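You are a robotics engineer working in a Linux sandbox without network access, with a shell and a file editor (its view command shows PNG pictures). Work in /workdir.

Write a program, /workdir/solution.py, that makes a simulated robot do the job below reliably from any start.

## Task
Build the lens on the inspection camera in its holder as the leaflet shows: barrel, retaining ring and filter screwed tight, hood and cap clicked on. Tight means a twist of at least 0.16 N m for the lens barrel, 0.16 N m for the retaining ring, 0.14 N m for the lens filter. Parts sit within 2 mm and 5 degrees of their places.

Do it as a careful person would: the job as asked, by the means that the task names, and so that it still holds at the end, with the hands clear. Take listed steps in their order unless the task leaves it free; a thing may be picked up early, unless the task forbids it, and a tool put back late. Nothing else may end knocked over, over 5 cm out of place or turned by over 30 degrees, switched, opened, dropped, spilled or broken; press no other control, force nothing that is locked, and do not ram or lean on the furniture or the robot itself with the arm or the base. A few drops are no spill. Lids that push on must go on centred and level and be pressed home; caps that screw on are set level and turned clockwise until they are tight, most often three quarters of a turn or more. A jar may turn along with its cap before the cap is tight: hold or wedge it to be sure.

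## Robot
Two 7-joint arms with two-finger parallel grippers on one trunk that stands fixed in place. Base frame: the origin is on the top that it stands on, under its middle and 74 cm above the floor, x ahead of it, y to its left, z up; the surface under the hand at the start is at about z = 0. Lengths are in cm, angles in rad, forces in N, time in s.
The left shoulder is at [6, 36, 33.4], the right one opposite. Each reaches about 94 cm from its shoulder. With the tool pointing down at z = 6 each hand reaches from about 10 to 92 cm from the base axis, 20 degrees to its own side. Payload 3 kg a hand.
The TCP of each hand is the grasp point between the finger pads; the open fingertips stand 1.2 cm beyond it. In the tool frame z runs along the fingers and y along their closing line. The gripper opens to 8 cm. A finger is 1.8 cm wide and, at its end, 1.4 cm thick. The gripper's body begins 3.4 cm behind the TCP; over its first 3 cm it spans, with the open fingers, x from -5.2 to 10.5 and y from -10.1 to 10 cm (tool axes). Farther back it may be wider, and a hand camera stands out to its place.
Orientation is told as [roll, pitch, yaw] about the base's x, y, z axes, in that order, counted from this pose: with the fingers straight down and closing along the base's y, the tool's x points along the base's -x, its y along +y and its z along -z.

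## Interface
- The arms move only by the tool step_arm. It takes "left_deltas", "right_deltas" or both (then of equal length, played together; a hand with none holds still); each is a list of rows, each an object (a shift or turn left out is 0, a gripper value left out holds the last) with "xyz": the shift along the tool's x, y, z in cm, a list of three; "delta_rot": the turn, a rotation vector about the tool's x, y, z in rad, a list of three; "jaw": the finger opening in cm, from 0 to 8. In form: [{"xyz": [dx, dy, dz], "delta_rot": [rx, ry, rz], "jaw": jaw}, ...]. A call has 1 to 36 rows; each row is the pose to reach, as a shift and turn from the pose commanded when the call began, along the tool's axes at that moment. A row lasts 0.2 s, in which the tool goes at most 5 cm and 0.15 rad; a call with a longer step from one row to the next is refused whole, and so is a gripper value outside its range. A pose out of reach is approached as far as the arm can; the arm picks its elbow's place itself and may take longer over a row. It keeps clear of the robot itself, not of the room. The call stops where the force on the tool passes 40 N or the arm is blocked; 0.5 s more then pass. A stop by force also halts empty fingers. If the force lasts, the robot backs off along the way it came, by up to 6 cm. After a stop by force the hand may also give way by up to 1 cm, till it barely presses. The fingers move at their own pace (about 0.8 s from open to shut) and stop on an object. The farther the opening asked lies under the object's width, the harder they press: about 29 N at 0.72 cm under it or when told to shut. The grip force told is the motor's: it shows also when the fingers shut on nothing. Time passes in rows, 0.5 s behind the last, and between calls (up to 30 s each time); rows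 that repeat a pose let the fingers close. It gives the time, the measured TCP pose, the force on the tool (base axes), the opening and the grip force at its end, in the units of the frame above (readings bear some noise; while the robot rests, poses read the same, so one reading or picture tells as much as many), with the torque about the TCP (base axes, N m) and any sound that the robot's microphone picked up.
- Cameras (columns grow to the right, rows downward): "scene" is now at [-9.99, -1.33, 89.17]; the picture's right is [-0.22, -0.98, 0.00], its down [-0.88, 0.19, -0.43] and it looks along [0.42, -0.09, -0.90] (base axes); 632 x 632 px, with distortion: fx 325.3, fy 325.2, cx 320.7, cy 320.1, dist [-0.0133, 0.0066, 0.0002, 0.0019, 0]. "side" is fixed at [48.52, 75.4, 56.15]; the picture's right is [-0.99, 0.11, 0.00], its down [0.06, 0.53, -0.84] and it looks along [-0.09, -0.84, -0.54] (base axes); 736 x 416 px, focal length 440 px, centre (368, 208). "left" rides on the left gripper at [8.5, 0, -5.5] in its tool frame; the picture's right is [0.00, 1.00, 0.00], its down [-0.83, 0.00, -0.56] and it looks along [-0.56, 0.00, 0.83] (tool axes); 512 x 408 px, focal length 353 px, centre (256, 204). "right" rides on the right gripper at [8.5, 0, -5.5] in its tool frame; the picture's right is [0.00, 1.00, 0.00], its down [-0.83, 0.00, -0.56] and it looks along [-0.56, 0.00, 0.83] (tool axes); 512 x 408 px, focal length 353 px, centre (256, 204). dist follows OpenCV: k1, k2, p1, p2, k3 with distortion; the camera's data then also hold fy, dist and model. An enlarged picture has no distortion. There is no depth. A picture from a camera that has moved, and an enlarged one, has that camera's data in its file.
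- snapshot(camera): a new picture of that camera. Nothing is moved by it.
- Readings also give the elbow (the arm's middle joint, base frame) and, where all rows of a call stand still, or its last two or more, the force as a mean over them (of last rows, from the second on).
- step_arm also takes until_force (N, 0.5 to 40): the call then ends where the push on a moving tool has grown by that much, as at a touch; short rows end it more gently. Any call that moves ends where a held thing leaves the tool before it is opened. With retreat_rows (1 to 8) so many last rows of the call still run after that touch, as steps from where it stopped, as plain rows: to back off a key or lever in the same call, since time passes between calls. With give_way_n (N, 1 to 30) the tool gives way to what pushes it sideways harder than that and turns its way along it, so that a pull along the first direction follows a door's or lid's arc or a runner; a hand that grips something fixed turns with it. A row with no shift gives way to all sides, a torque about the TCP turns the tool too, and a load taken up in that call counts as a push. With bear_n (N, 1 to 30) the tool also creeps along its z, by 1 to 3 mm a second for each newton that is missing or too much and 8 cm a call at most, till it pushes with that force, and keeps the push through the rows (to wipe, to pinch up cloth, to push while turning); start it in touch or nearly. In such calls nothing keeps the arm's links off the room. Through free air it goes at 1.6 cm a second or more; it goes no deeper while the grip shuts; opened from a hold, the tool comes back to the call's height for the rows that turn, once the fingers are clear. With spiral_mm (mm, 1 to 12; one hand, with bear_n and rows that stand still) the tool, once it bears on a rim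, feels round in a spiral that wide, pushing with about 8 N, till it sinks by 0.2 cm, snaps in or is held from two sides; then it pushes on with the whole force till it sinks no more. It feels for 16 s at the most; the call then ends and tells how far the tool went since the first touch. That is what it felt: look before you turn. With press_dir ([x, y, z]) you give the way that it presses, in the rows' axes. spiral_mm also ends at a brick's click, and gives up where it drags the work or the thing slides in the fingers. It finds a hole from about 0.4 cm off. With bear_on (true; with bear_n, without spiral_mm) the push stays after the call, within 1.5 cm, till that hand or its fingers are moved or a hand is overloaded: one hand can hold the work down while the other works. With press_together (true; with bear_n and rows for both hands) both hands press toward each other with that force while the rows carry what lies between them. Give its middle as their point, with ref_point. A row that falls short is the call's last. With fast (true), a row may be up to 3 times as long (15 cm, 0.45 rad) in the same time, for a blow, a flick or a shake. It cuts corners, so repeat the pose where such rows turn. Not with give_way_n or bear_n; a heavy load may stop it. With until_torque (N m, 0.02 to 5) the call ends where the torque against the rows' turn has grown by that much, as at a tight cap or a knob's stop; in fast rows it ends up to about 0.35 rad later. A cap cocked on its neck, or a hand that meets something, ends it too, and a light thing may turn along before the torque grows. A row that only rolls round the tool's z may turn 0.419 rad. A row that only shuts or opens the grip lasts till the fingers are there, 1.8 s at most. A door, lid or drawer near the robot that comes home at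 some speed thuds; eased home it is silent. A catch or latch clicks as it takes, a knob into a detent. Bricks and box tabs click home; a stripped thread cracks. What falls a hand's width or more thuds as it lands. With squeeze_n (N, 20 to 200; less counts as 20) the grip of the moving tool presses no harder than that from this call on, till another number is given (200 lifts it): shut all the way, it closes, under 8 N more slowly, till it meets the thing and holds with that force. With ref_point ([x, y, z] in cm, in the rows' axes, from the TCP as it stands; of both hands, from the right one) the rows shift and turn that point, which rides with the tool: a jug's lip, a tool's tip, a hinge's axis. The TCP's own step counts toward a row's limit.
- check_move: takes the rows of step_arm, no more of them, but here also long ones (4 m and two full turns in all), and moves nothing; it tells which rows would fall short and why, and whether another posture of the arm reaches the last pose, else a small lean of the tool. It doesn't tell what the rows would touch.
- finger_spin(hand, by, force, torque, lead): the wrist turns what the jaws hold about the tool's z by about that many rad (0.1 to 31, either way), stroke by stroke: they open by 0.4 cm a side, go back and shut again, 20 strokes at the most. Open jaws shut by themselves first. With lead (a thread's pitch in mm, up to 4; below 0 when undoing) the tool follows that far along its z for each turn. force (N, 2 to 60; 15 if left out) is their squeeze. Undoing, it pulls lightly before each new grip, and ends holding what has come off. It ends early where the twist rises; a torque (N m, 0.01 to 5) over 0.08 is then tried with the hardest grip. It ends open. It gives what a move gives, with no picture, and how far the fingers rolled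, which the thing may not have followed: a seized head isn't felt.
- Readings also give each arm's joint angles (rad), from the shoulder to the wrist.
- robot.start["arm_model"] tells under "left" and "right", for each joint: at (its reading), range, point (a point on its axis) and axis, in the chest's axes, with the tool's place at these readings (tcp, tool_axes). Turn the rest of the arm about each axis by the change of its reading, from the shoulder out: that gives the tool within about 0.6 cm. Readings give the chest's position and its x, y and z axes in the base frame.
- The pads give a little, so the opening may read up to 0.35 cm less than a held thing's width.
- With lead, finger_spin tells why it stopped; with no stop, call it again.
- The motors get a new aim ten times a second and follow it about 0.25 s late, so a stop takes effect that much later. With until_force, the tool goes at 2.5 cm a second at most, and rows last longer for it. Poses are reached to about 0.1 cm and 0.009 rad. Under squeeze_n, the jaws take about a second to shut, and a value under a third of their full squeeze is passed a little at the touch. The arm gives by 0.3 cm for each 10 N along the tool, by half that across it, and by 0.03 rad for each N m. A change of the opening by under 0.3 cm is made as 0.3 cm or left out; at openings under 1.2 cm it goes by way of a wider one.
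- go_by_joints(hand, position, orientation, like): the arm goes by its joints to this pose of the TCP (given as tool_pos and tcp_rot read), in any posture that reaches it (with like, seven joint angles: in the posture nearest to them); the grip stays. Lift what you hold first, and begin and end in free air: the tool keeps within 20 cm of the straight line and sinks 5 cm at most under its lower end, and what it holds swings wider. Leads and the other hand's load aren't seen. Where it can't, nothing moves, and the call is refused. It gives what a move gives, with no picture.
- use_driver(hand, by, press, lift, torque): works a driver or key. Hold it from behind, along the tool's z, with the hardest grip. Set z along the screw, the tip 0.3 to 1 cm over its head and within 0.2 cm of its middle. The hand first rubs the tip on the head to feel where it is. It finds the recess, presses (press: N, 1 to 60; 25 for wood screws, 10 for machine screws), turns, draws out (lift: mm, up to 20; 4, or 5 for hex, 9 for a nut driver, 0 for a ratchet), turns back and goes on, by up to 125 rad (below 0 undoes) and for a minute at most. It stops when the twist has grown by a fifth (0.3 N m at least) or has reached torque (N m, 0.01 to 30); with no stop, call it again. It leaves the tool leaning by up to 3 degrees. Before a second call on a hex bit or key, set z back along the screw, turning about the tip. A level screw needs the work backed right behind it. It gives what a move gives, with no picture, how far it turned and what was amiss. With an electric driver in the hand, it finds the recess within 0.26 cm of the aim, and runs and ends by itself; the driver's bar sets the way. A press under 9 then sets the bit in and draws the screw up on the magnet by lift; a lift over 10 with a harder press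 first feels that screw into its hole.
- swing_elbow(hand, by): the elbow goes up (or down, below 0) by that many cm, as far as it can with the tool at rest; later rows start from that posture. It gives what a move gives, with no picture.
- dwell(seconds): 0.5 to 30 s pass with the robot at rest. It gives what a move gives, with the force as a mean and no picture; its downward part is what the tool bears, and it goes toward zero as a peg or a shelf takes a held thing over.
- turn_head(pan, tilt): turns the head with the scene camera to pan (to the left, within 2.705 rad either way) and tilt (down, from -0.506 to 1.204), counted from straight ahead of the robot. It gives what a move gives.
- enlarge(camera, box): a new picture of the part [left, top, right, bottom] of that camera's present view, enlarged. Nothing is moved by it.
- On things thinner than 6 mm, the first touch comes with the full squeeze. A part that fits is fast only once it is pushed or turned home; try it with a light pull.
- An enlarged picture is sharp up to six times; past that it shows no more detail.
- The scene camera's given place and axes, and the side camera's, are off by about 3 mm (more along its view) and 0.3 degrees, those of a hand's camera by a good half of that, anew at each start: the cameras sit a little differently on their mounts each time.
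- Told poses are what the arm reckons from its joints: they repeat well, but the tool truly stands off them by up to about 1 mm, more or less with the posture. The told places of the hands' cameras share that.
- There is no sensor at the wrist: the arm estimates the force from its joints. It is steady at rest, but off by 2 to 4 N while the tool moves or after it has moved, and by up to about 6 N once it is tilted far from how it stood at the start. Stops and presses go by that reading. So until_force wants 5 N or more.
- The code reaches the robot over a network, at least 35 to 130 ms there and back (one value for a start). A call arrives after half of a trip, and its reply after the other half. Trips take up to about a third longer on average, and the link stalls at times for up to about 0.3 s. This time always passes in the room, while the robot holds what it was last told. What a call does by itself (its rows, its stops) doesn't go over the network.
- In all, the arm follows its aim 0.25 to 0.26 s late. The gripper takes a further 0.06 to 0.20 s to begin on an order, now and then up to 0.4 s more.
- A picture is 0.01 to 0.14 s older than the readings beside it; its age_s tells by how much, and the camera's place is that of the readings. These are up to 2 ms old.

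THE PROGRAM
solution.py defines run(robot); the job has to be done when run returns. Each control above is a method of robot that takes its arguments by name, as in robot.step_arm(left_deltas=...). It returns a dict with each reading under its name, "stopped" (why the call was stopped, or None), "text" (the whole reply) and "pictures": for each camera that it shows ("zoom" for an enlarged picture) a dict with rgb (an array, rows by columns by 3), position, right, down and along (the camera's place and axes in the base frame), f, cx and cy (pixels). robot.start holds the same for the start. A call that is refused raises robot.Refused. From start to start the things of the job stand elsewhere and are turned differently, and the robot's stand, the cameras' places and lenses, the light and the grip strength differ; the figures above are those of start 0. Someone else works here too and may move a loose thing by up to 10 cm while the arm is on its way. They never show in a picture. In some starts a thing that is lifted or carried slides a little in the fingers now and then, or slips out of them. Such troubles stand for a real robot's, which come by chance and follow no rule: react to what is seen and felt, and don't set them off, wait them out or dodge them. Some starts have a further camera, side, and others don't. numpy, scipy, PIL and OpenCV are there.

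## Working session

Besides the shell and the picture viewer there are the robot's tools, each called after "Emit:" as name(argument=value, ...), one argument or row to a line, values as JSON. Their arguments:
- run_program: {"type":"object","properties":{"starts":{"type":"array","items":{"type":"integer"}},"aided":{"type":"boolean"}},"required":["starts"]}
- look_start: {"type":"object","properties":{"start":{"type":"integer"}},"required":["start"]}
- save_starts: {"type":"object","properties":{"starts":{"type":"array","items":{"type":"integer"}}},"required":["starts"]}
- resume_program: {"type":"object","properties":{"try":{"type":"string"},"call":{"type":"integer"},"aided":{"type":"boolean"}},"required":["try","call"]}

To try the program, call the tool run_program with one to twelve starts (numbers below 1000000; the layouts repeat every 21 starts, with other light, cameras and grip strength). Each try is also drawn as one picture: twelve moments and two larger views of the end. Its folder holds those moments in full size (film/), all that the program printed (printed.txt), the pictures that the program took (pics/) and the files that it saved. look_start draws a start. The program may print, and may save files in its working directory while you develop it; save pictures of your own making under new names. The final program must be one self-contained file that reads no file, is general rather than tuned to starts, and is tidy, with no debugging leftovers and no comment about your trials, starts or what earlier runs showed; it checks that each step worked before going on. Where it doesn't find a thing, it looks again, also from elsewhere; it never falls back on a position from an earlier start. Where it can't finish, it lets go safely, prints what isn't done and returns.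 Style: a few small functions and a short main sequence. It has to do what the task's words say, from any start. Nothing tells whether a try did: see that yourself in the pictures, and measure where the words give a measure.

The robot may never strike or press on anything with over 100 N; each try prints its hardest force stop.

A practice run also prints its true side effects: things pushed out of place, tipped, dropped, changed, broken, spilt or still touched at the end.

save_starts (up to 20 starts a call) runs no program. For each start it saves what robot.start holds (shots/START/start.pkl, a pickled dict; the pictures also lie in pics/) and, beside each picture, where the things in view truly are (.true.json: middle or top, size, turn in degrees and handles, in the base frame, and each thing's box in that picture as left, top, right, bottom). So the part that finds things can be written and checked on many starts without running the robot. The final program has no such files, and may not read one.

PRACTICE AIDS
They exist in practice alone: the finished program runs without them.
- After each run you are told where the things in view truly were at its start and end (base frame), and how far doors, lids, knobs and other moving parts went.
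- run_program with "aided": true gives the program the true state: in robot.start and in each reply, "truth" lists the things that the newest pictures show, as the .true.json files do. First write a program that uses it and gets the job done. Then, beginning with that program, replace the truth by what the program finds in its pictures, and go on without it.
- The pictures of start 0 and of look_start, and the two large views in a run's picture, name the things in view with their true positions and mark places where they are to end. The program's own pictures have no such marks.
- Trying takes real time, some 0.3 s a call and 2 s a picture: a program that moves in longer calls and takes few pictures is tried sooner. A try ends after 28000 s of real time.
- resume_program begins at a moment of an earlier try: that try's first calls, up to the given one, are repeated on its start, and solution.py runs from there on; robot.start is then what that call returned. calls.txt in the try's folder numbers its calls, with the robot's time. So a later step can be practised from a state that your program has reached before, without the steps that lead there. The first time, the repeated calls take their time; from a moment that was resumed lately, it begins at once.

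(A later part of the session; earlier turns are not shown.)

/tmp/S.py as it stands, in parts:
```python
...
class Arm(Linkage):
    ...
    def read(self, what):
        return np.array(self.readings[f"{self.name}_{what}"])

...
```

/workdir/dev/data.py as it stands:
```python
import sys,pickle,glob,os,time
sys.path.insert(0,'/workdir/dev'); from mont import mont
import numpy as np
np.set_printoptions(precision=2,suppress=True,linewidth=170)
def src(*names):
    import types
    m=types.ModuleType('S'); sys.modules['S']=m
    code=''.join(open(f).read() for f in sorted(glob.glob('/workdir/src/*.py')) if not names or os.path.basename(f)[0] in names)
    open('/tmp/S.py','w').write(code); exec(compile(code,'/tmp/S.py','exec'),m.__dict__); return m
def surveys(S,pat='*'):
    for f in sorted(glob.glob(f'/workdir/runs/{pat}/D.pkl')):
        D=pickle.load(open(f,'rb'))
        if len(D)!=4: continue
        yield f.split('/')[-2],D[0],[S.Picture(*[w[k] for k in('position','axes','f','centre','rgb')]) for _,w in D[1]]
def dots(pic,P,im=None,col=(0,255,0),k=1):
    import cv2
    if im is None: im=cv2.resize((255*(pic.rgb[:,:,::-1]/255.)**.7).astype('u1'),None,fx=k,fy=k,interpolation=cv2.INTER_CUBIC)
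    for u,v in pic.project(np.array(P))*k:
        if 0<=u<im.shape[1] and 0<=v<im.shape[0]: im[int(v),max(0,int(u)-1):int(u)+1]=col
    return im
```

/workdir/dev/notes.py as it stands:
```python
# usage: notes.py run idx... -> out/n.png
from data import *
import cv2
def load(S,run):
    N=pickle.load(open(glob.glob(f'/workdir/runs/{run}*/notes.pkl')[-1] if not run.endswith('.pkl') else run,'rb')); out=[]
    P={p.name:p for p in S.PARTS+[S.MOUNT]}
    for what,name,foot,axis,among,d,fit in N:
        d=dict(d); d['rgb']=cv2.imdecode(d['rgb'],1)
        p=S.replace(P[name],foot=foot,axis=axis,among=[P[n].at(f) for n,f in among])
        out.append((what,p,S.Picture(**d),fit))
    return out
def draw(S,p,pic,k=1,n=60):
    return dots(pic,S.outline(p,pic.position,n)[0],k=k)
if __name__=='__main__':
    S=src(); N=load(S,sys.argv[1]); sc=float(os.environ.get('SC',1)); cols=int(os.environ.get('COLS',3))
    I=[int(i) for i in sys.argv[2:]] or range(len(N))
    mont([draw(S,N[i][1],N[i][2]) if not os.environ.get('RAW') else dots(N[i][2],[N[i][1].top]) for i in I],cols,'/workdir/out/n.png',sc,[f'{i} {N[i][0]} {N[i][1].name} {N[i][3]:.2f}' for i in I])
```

```bash
cd /workdir && grep -n -E "FAULT|TROUBLE|STATE" runs/040_start0/log.txt | head -30 | cut -c1-160; awk '/STATE located/{f=1} f' runs/040_start0/log.txt | grep -v refused | cut -c1-230 | head -105
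```

```text
16:STATE 0 call 185 clock 176.2
17:FAULT rear lens cell over
29:FAULT short spacer lying
41:FAULT third lens cell rim
48:FAULT lens filter over
52:FAULT failed there is no room to set the lens filter down
58:FAULT lens hood lying
65:FAULT dust cap over
77:FAULT retaining ring rim
83:FAULT focus ring lying
87:FAULT failed something bars the way to the focus ring
88:STATE tumbled call 486 clock 587.3
90:STATE located call 567 clock 1261.2
120:STATE 1 call 656 clock 1367.4
140:STATE 2 call 712 clock 1435.9
152:STATE 3 call 752 clock 1483.4
163:STATE 4 call 778 clock 1509.0
200:STATE 5 call 888 clock 1644.1
215:TROUBLE 921 the long spacer does not go in
234:TROUBLE 959 the long spacer does not go in
253:TROUBLE 1002 the long spacer does not go in
272:TROUBLE 1040 the long spacer does not go in
291:TROUBLE 1078 the long spacer does not go in
310:TROUBLE 1116 the long spacer does not go in
329:TROUBLE 1156 the long spacer does not go in
348:TROUBLE 1196 the long spacer does not go in
349:STATE end call 1196 clock 2040.3
STATE located call 567 clock 1261.2
take rear lens cell left twist 0.08 z [ 0.53  0.   -0.85] jaw 4.8 awkward 2 [49.57 32.35  1.74]
  [18] inspect rear lens cell 0.74 [-0.06 -0.1   0.  ] | true [49.5, 32.2] [0.0, 1.4] 180 seen [49.51 32.25] 1.4
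  [19] inspect rear lens cell 0.79 [ 0.06 -0.04  0.  ] | true [49.5, 32.2] [0.0, 1.4] 180 seen [49.57 32.21] 1.4
  down [0.04 0.04 0.04]
  gap 3.25 22.9
  [20] held rear lens cell 0.41 [-0.07  0.01  0.12] [ 2.8   0.34 -1.86] | free 0.63 [-0.37 -0.06  0.37] [ 1.4  -0.75 -0.91] gap 3.25 | true [49.5, 32.2] [2.5, 3.9] 179 seen [49.7  32.22] 3.79
  [21] held rear lens cell 0.57 [0.   0.02 0.  ] [ 0.01 -0.   -0.01] | free 0.8 [ 0.31  0.06 -0.37] [-1.69  1.02  1.09] gap 3.25 | true [50.0, 31.9] [2.2, 6.3] 92 seen [50.05 32.03] 3.7
put down -2.06 [ 0.48  0.71 -0.52] [49.4  31.13  2.16] axis [0.57 0.82 0.  ] fall 0.44
  set [-0.01 -0.   -0.04]
take rear lens cell left twist 1.06 z [-0.4  -0.58 -0.71] jaw 4.8 awkward 1.56 [49.99 31.98  1.7 ]
  [22] inspect rear lens cell 0.77 [-0.04  0.12  0.01] | true [49.9, 32.0] [-0.3, 3.7] 90 seen [49.96 32.12] 1.71
  [23] inspect rear lens cell 0.8 [ 0.   -0.02 -0.01] | true [49.9, 32.0] [-0.3, 3.7] 90 seen [49.96 32.1 ] 1.7
  down [ 0.01  0.04 -0.01]
  gap 3.29 23.2
  [24] held rear lens cell 0.83 [-0.02  0.01 -0.  ] [ 0.14 -0.01 -0.13] | free 0.85 [-0.04  0.01  0.01] [ 0.02  0.01 -0.02] gap 3.29 | true [49.9, 32.1] [2.2, 6.2] 90 seen [49.97 32.1 ] 4.22
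  [25] held rear lens cell 0.88 [-0.01  0.    0.04] [-0.07 -0.08  0.07] | free 0.89 [-0.    0.    0.04] [-0.07 -0.08  0.07] gap 3.29 | true [50.1, 32.0] [2.2, 4.9] 20 seen [50.11 32.01] 2.88
put down 0.0 [ 0.42 -0.04 -0.91] [50.   32.    1.57] axis [ 0.34 -0.03  0.94] fall 0.54
  set [-0.01  0.06 -0.03]
take rear lens cell left twist -0.08 z [ 0.  0. -1.] jaw 4.8 awkward 0.0 [50.  32.   1.8]
  [26] inspect rear lens cell 0.7 [-0.27  0.07  0.  ] | true [49.7, 32.0] [0.0, 1.4] 0 seen [49.73 32.07] 0.0
  [27] inspect rear lens cell 0.68 [-0.02  0.03  0.  ] | true [49.7, 32.0] [0.0, 1.4] 0 seen [49.71 32.1 ] 0.0
  down [0.01 0.04 0.01]
  gap 3.32 22.6
  [28] held rear lens cell 0.75 [-0.06  0.04 -0.03] [ 1.17 -0.8   0.02] | free 0.77 [-0.05  0.04 -0.04] [ 1.09 -0.85  0.02] gap 3.32 | true [33.2, -17.2] [6.7, 8.1] 1 seen [ 33.28 -17.2 ] 6.68
  [29] top camera's mount 0.83 [-0. -0. -0.]
   ! 653 step_arm stopped in row 6 (left hand): touch
  lowered [-0.03 -0.03  0.03] True [1.4 0.4 2.5] gap 3.32
  [30] seat rear lens cell 0.81 [-0.07  0.    0.01] [-0.   -0.32] aside 0.06 | true [30.7, -12.8] [4.8, 6.2] 0 seen [ 30.8  -12.79] 4.81
STATE 1 call 656 clock 1367.4
take short spacer left twist -1.58 z [ 0.31  0.39 -0.87] jaw 4.8 awkward 5.06 [33.91 14.4   2.66]
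  [31] inspect short spacer 0.74 [-0.33 -0.27 -0.76] | true [33.7, 14.3] [0.6, 4.4] 90 seen [33.56 14.11] 1.21
  [32] inspect short spacer 0.62 [0.06 0.04 0.92] | true [33.7, 14.3] [0.6, 4.4] 90 seen [33.6  14.17] 2.13
  down [-0.01  0.02 -0.02]
  gap 3.29 22.3
  [33] held short spacer 0.44 [ 0.2  -0.   -0.05] [ 0.6   0.95 -1.04] | free 0.66 [ 0.37  0.   -0.19] [ 0.92  0.93 -1.56] gap 3.29 | true [33.7, 14.3] [3.1, 6.9] 90 seen [33.69 14.31] 4.8
  [34] held short spacer 0.67 [ 0.02  0.   -0.01] [-0.34 -0.64  0.55] | free 0.68 [-0.02  0.    0.  ] [-0.05 -1.71  0.07] gap 3.29 | true [34.0, 14.0] [2.4, 5.7] 36 seen [34.05 14.04] 3.56
put down 0.01 [ 0.33 -0.25 -0.91] [33.88 14.09  2.39] axis [ 0.45 -0.35  0.82] fall 0.13
  set [ 0.03  0.02 -0.  ]
take short spacer left twist -0.03 z [ 0.  0. -1.] jaw 4.8 awkward 0.0 [34.  14.   2.6]
  [35] inspect short spacer 0.66 [-0.6   0.35  0.  ] | true [33.4, 14.3] [0.8, 2.0] 0 seen [33.4  14.35] 0.8
  [36] inspect short spacer 0.64 [0.01 0.02 0.  ] | true [33.4, 14.3] [0.8, 2.0] 0 seen [33.41 14.37] 0.8
  down [-0.    0.03  0.03]
  gap 3.29 21.7
  [37] held short spacer 0.63 [ 0.06 -0.01 -0.02] [-0.73  1.23  0.02] | free 0.69 [ 0.28  0.05 -0.2 ] [-1.48 -0.    0.02] gap 3.29 | true [33.2, -17.3] [7.7, 8.9] 0 seen [ 33.2 -17.2] 7.68
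  [38] top rear lens cell 0.79 [-0.07  0.02 -0.  ] | true [30.7, -12.8] [4.8, 6.2] 0 seen [ 30.8  -12.77] 4.8
   ! 709 step_arm stopped in row 6 (left hand): touch
  lowered [ 0.02 -0.08  0.21] True [0.9 0.4 1.1] gap 3.29
  [39] seat short spacer 0.58 [ 0.01 -0.02  0.07] [ 0.18 -0.77] aside 0.07 | true [30.8, -12.9] [5.8, 7.0] 0 seen [ 30.88 -12.81] 5.87
STATE 2 call 712 clock 1435.9
take second lens cell right twist -0.86 z [ 0.  0. -1.] jaw 4.8 awkward 0.0 [ 10.1  -10.12   1.8 ]
  [40] inspect second lens cell 0.76 [-0.24 -0.08  0.  ] | true [9.9, -10.2] [0.0, 1.6] 0 seen [  9.85 -10.2 ] 0.0
  [41] inspect second lens cell 0.68 [0.03 0.01 0.  ] | true [9.9, -10.2] [0.0, 1.6] 0 seen [  9.88 -10.19] 0.0
  down [0.03 0.01 0.06]
  gap 3.32 22.8
  [42] held second lens cell 0.76 [ 0.01 -0.   -0.03] [0.03 0.04 0.  ] | free 0.78 [ 0.04 -0.   -0.05] [-0.18  0.04  0.  ] gap 3.32 | true [34.5, -9.4] [8.5, 10.1] 0 seen [34.47 -9.32] 8.52
  [43] top short spacer 0.6 [ 0.04 -0.09 -0.  ] | true [30.8, -12.9] [5.8, 7.0] 0 seen [ 30.84 -12.85] 5.8
   ! 749 step_arm stopped in row 6 (right hand): touch
  lowered [-0.01  0.03  0.02] True [1.2 2.1 2.2] gap 3.32
  [44] seat second lens cell 0.84 [-0.02 -0.05  0.02] [ 0.31 -0.18] aside 0.03 | true [30.8, -12.8] [6.6, 8.2] 0 seen [ 30.78 -12.81] 6.62
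STATE 3 call 752 clock 1483.4
take aperture stop right twist -0.52 z [ 0.  0. -1.] jaw 4.8 awkward 0.0 [38.86 -8.01  1.8 ]
  [45] inspect aperture stop 0.64 [-0.1  -0.07  0.  ] | true [38.8, -8.2] [0.0, 1.3] 0 seen [38.77 -8.08] 0.0
  [46] inspect aperture stop 0.65 [ 0.02 -0.01  0.  ] | true [38.8, -8.2] [0.0, 1.3] 0 seen [38.78 -8.09] 0.0
  down [0.04 0.03 0.04]
  gap 3.25 22.7
  [47] held aperture stop 0.72 [-0.01 -0.03 -0.  ] [0.65 0.13 0.  ] | free 0.74 [-0.01 -0.03 -0.  ] [0.73 0.04 0.  ] gap 3.25 | true [34.4, -9.4] [9.7, 11.0] 0 seen [34.45 -9.32] 9.67
  [48] top second lens cell 0.77 [ 0.02 -0.04 -0.  ] | true [30.8, -12.8] [6.6, 8.2] 0 seen [ 30.82 -12.79] 6.6
   ! 775 step_arm stopped in row 6 (right hand): touch
  lowered [ 0.02  0.02 -0.01] True [-0.8  2.2  2.1] gap 3.25
  [49] seat aperture stop 0.71 [-0.03  0.04  0.01] [0.17 0.  ] aside 0.05 | true [30.8, -12.8] [7.8, 9.1] 0 seen [ 30.77 -12.72] 7.81
STATE 4 call 778 clock 1509.0
take third lens cell left twist 1.05 z [-0.5  -0.   -0.87] jaw 4.8 awkward 9.18 [20.63 11.08  1.75]
  [50] inspect third lens cell 0.46 [0.07 0.43 0.65] | true [20.6, 11.0] [-0.7, 3.9] 57 seen [20.7  11.66] 1.75
  [51] inspect third lens cell 0.45 [-0.1   0.1   0.89] | true [20.6, 11.0] [-0.7, 3.9] 57 seen [20.61 11.66] 2.64
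  down [ 0.03 -0.05 -0.04]
  gap 3.25 22.7
  [52] held third lens cell 0.45 [ 0.18 -0.12 -0.01] [-0.07 -0.02  0.06] | free 0.6 [-0.17  0.05  0.67] [-38.61  -5.37  12.89] gap 3.25 | true [20.6, 11.6] [1.7, 6.5] 57 seen [20.42 11.54] 5.27
  [53] held third lens cell 0.24 [ 0.01  0.03 -0.01] [-1.73  2.    0.06] | free 0.48 [-0.53  0.28  0.68] [-33.65  -3.7  -13.12] gap 3.25 | true [29.9, 14.1] [1.2, 6.1] 86 seen [30.12 14.06] 4.14
put down -0.07 [-0.34  0.55 -0.77] [29.39 13.71  4.11] axis [ 0. -0. -1.] fall 0
  set [ 0.08  0.01 -0.16]
take third lens cell left twist -1.35 z [-0.26 -0.46 -0.85] jaw 4.8 awkward 2.0 [30.   14.    2.54]
  [54] inspect third lens cell 0.42 [ 0.22 -1.03  0.  ] | true [30.2, 13.0] [0.8, 2.2] 0 seen [30.22 12.97] 2.2
  [55] inspect third lens cell 0.41 [-0.38 -0.42  0.  ] | true [30.2, 13.0] [0.8, 2.2] 0 seen [29.84 12.55] 2.2
  down [0.02 0.01 0.02]
  gap 3.25 22.9
  [56] held third lens cell 0.55 [ 0.02 -0.03  0.03] [-0.15 -0.32  0.09] | free 0.58 [ 0.16 -0.08 -0.1 ] [ 0.62 -0.28 -0.39] gap 3.25 | true [30.1, 13.1] [3.3, 4.7] 1 seen [29.81 12.59] 4.68
  [57] held third lens cell 0.47 [-0.   -0.04 -0.  ] [ 0.32 -0.18 -0.2 ] | free 0.67 [-0.67  0.08  0.44] [ 4.27 -0.14 -2.92] gap 3.25 | true [32.0, 13.9] [3.4, 7.7] 90 seen [32.17 13.98] 4.89
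put down 2.06 [-0.14 -0.79 -0.6 ] [32.22 15.02  3.34] axis [-0.17 -0.99  0.  ] fall 0
  set [ 0.03 -0.04 -0.21]
take third lens cell left twist -1.04 z [ 0.09  0.49 -0.87] jaw 4.8 awkward 2.08 [32.   14.02  2.5 ]
  [58] inspect third lens cell 0.55 [ 0.4  -0.21 -0.01] | true [31.8, 13.9] [0.5, 4.5] 90 seen [32.37 13.8 ] 2.49
  [59] inspect third lens cell 0.45 [-0.48  0.22 -0.04] | true [31.8, 13.9] [0.5, 4.5] 90 seen [31.9  14.02] 2.45
  down [ 0.04 -0.06  0.03]
  gap 3.29 23.1
  [60] held third lens cell 0.47 [-0.08  0.13  0.05] [ 1.28 -1.85 -1.79] | free 0.57 [ 0.55  0.21 -0.3 ] [ 2.87 -2.89 -3.8 ] gap 3.29 | true [31.9, 13.9] [2.9, 7.0] 90 seen [32.05 14.  ] 4.83
  [61] held third lens cell 0.62 [ 0.09 -0.17  0.03] [-0.84  2.27  1.14] | free 0.68 [-0.29 -0.18  0.21] [-0.85  2.24  1.16] gap 3.29 | true [30.1, 13.9] [3.1, 6.2] 154 seen [30.04 13.92] 3.73
put down 0.51 [ 0.56 -0.13 -0.81] [29.96 14.06  2.41] axis [ 0.33 -0.07  0.94] fall 0.48
  set [ 0.05 -0.05 -0.04]
take third lens cell left twist 0.04 z [ 0.  0. -1.] jaw 4.8 awkward 0.0 [30.  14.   2.6]
  [62] inspect third lens cell 0.46 [-0.26 -0.14  0.  ] | true [29.7, 13.9] [0.8, 2.2] 180 seen [29.74 13.86] 0.8
  [63] inspect third lens cell 0.33 [-0.39  0.25  0.  ] | true [29.7, 13.9] [0.8, 2.2] 180 seen [29.35 14.11] 0.8
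  down [0.06 0.01 0.02]
  gap 3.25 22.3
  [64] held third lens cell 0.46 [ 0.05 -0.06  0.01] [-3.29  0.63  0.1 ] | free 0.64 [-0.36  0.03  0.32] [ 0.34 -0.35  0.  ] gap 3.25 | true [33.4, -17.6] [10.6, 12.0] 180 seen [ 33.17 -17.25] 10.56
```

View /workdir/runs/040_start0/film.png

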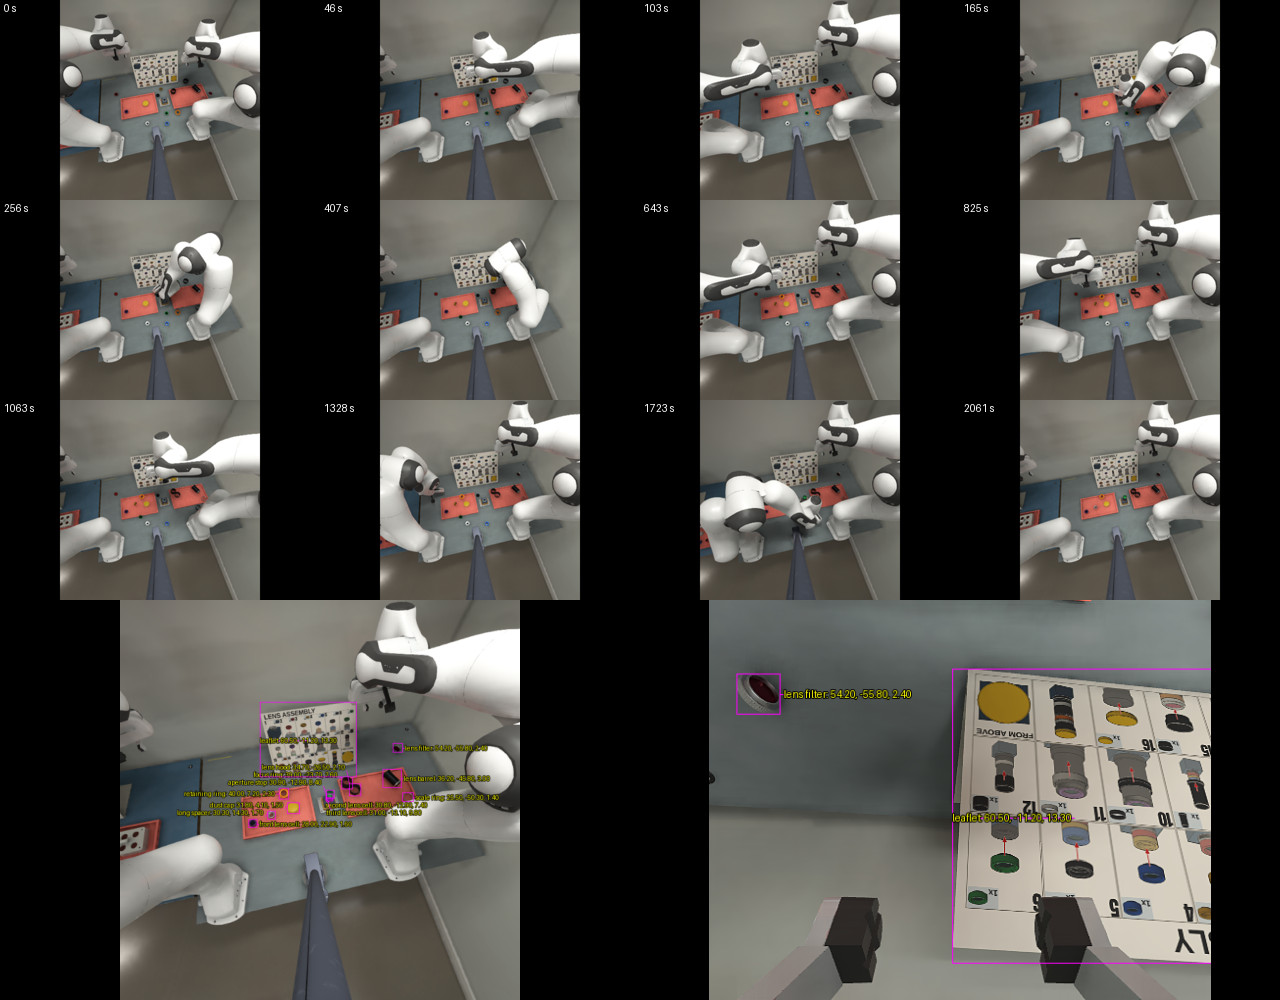

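```bash
cd /workdir && sed -n '17,87p;197,215p' runs/040_start0/log.txt | grep -v -E "refused|  gap|  down" | cut -c1-200; COLS=4 SC=0.75 python3 dev/notes.py 040_start0 50 52 54 55 56 58 62 63 64 66 70 31
```

```text
FAULT rear lens cell over
take rear lens cell left twist -0.08 z [ 0.52 -0.09 -0.85] jaw 4.8 awkward 2 [48.72 31.81  1.74]
put down -2.07 [ 0.49  0.69 -0.53] [49.41 31.16  2.11] axis [ 0.58  0.82 -0.  ] fall 0.45
  set [ 0.02 -0.03 -0.02]
take rear lens cell left twist 1.05 z [-0.41 -0.58 -0.71] jaw 4.8 awkward 1.56 [49.99 31.98  1.7 ]
put down -0.0 [ 0.42 -0.04 -0.91] [50.03 32.    1.57] axis [ 0.34 -0.03  0.94] fall 0.55
  set [ 0.01 -0.07 -0.01]
FAULT short spacer lying
take short spacer right twist 0.01 z [ 0.27  0.15 -0.95] jaw 4.8 awkward 5 [ 45.42 -12.43   1.67]
put down -0.0 [ 0.26  0.16 -0.95] [ 45.98 -12.01   1.68] axis [ 0.  0. -1.] fall 0
   ! 261 step_arm stopped in row 8 (right hand): touch
  set [0.05 0.03 0.01]
take short spacer left twist -1.73 z [ 0.68  0.39 -0.62] jaw 4.8 awkward 2 [ 45.57 -12.25   1.7 ]
put down 1.6 [ 0.38  0.48 -0.79] [33.31 13.13  3.02] axis [0.62 0.79 0.  ] fall 0
  set [ 0.05  0.03 -0.15]
FAULT third lens cell rim
take third lens cell left twist 0.43 z [ 0.  0. -1.] jaw 4.8 awkward 0.0 [ 19.19 -12.03   1.8 ]
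  [12] inspect third lens cell 0.6 [-0.08 -0.06  0.  ] | true [19.1, -12.1] [0.0, 1.4] 0 seen [ 19.11 -12.09] 0.0
  [13] inspect third lens cell 0.68 [ 0.02 -0.01  0.  ] | true [19.1, -12.1] [0.0, 1.4] 0 seen [ 19.13 -12.1 ] 0.0
FAULT lens filter over
take lens filter right twist 0.8 z [-0.   -0.53 -0.85] jaw 6.18 awkward 2 [ 29.79 -58.95   1.74]
FAULT failed there is no room to set the lens filter down
  [14] held lens filter 0.54 [ 0.15  0.06 -0.05] [-0.41 -0.14  0.25] | free 0.56 [ 0.11  0.02 -0.03] [-0.45 -0.02  0.28] gap 4.62 | true [29.8, -58.9] [4.5, 5.9] 0 seen [ 29.84 -58.8 ] 5.89
  [15] held lens filter 0.57 [-0.02 -0.02 -0.03] [-0.19  0.25  0.11] | free 0.58 [-0.03 -0.02 -0.02] [-0.2   0.31  0.12] gap 4.62 | true [54.0, -56.0] [1.8, 6.8] 91 seen [ 54.07 -55.94] 4.4
put down -2.61 [ 0.52 -0.68 -0.52] [ 53.39 -55.17   2.22] axis [ 0.61 -0.79  0.  ] fall 0
   ! 374 step_arm stopped in row 8 (right hand): touch
  set [ 0.04 -0.02  0.04]
FAULT lens hood lying
take lens hood right twist 0.09 z [ 0.52 -0.09 -0.85] jaw 6.8 awkward 2.0 [ 49.04 -39.7    1.74]
put down 1.56 [-0.17  0.86 -0.48] [ 36.09 -30.44   3.45] axis [-0.2   0.98  0.06] fall 0
   ! 402 step_arm stopped in row 8 (right hand): touch
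  set [-0.04  0.01 -0.07]
FAULT dust cap over
take dust cap left twist -0.36 z [ 0.18 -0.5  -0.85] jaw 6.78 awkward 2.0 [32.58  4.89  2.54]
put down 1.54 [-0.66 -0.53 -0.53] [32.85  4.69  3.46] axis [-0.78 -0.63 -0.  ] fall 0
   ! 429 step_arm stopped in row 8 (left hand): touch
  set [ 0.04  0.   -0.03]
take dust cap left twist -1.57 z [ 0.55  0.45 -0.71] jaw 6.78 awkward 1.55 [32.04  4.03  3.49]
put down 0.0 [ 0.27 -0.33 -0.9 ] [31.99  4.02  2.37] axis [ 0.22 -0.27  0.94] fall 0.22
  set [-0.01  0.01  0.01]
FAULT retaining ring rim
take retaining ring left twist -1.42 z [ 0.  0. -1.] jaw 6.18 awkward 0.0 [ 17.81 -22.06   1.7 ]
  [16] inspect retaining ring 0.55 [-0.07 -0.16  0.  ] | true [17.7, -22.2] [0.0, 2.0] 0 seen [ 17.74 -22.22] 0.0
  [17] inspect retaining ring 0.5 [-0.02  0.01  0.  ] | true [17.7, -22.2] [0.0, 2.0] 0 seen [ 17.72 -22.2 ] 0.0
FAULT focus ring lying
take focus ring left twist -0.52 z [-0.   -0.53 -0.85] jaw 8 awkward 2.0 [ 40.45 -23.53   2.6 ]
   ! 485 step_arm stopped in row 8 (left hand): touch
FAULT failed something bars the way to the focus ring
  [65] top aperture stop 0.56 [-0.05  0.04 -0.  ] | true [30.8, -12.8] [7.8, 9.1] 0 seen [ 30.82 -12.74] 7.8
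  lowered [ 0.07 -0.02  0.08] False [1.5 0.6 6.1] gap 3.25
  [66] seat third lens cell 0.64 [ 0.07 -0.05  0.05] [-0.47  0.96] aside 0.09 | true [30.9, -12.9] [9.1, 10.5] 180 seen [ 30.92 -12.82] 8.75
STATE 5 call 888 clock 1644.1
take long spacer left twist -0.78 z [ 0.  0. -1.] jaw 4.8 awkward 0.0 [13.73  6.17  1.8 ]
  [67] inspect long spacer 0.64 [-0.09 -0.03  0.  ] | true [13.6, 6.1] [0.0, 1.8] 0 seen [13.64  6.14] 0.0
  [68] inspect long spacer 0.56 [-0.   -0.02  0.  ] | true [13.6, 6.1] [0.0, 1.8] 0 seen [13.63  6.12] 0.0
  [69] held long spacer 0.62 [ 0.08  0.02 -0.04] [-0.07 -0.48  0.  ] | free 0.69 [ 0.13  0.02 -0.07] [-0.49 -0.26  0.  ] gap 3.35 | true [33.1, -17.2] [11.6, 13.4] 0 seen [ 33.17 -17.17] 11.59
  [70] top third lens cell 0.76 [ 0.07 -0.06 -0.  ] | true [30.9, -12.9] [9.1, 10.5] 180 seen [ 30.93 -12.85] 8.7
   ! 919 step_arm stopped in row 4 (left hand): touch
  lowered [0.03 0.   0.8 ] True [0.3 0.8 3.2] gap 3.35
   ! 920 step_arm stopped in row 4 (left hand): touch
  lowered [0.06 0.01 0.8 ] True [0.6 0.5 2.5] gap 3.35
   ! 921 step_arm stopped in row 5 (left hand): touch
  lowered [0.02 0.   0.8 ] True [1.1 0.1 1.5] gap 3.35
TROUBLE 921 the long spacer does not go in
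```

View /workdir/out/n.png

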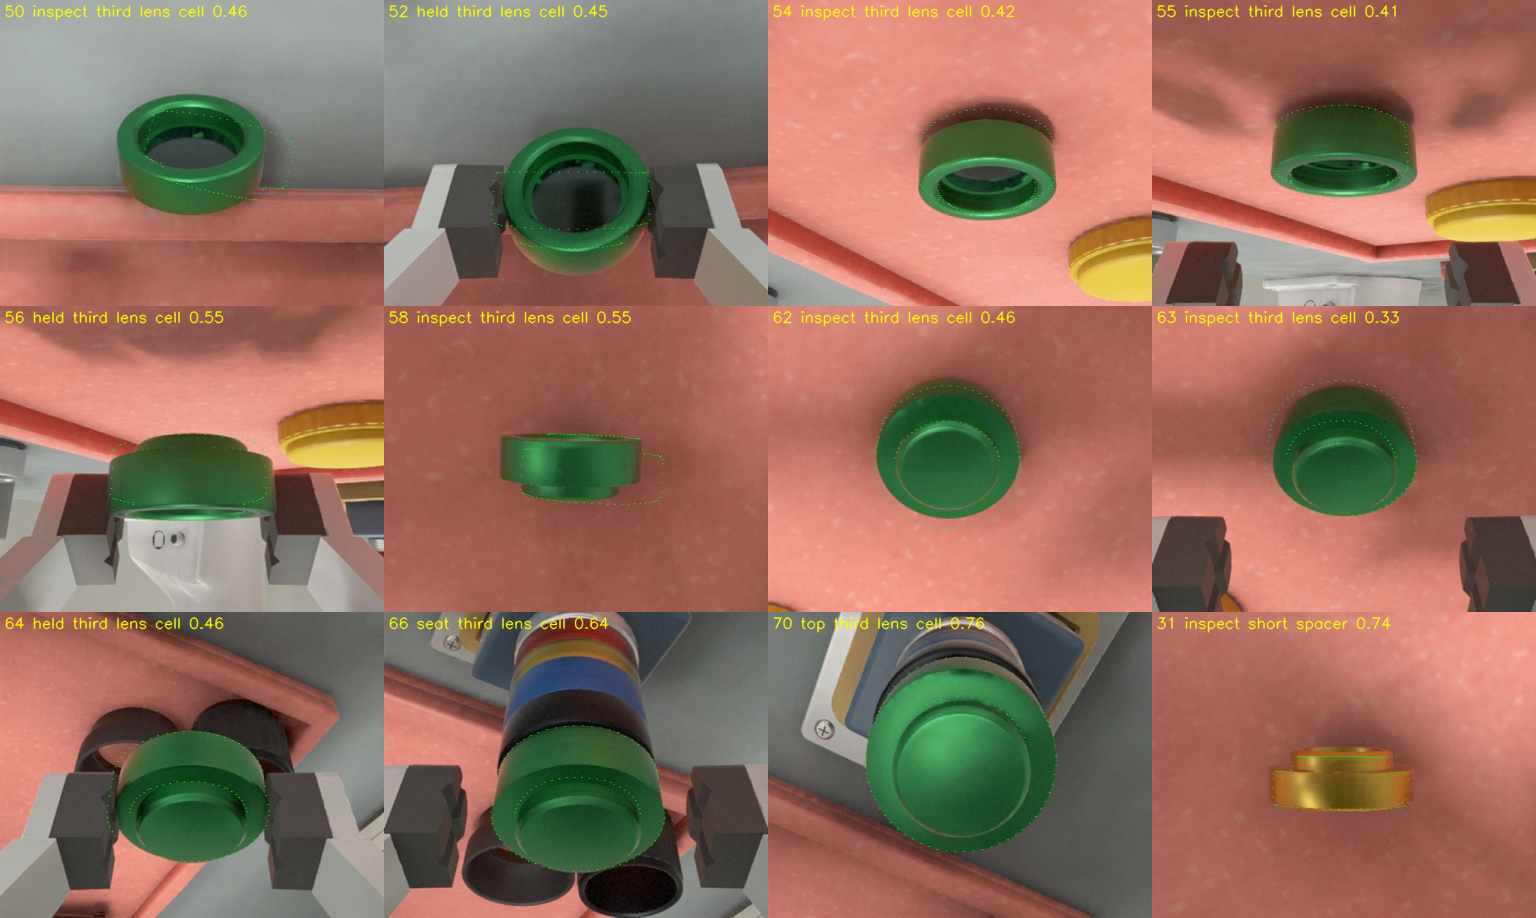

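```bash
cd /workdir && cat > dev/t22.py <<'EOF'
from notes import *
import json
S=src()
def farpics(run,lo,hi):
    out=[]
    for f in sorted(glob.glob(f'/workdir/runs/{run}*/pics/*.json'),key=lambda f:int(os.path.basename(f).split('_')[0])):
        k=int(os.path.basename(f).split('_')[0])
        if lo<=k<=hi and 'true' not in f: out.append((k,f))
    return out
if __name__=='__main__':
    P=farpics('040',0,9999); print(len(P),[os.path.basename(f) for k,f in P[:3]],[os.path.basename(f) for k,f in P[-3:]]); print(open(P[-1][1]).read()[:600])
EOF
python3 dev/t22.py; grep -n -E "snapshot|enlarge" runs/040_start0/calls.txt | awk '{print NR": "$0}' | sed -n '70,76p;118,126p'; RAW=1 COLS=4 SC=0.75 python3 dev/notes.py 038_start22 38 39 40 42 43 44 45 47
```

```text
232 ['000_left.json', '000_scene.json', '000_side.json'] ['1267_zoom.json', '1273_zoom.json', '1280_zoom.json']
{"position": [23.77, 19.7, 10.1], "right": [0.6756, 0.7373, 0.0046], "down": [0.609, -0.5615, 0.5603], "along": [0.4156, -0.3757, -0.8283], "f": 596.5, "cx": 255.2, "cy": 63.3, "age_s": 0.029}
70: 150:150 137.4 s enlarge
71: 155:155 144.1 s enlarge
72: 159:159 148.4 s enlarge
73: 166:166 157.7 s enlarge
74: 169:169 159.6 s enlarge
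75: 172:172 161.1 s enlarge
76: 176:176 165.2 s enlarge
118: 543:543 1083.3 s enlarge
119: 546:546 1099.5 s snapshot
120: 547:547 1099.7 s enlarge
121: 548:548 1116.8 s enlarge
122: 551:551 1133.8 s snapshot
123: 552:552 1134.0 s enlarge
124: 553:553 1154.6 s enlarge
125: 556:556 1177.1 s snapshot
126: 557:557 1177.4 s enlarge
```

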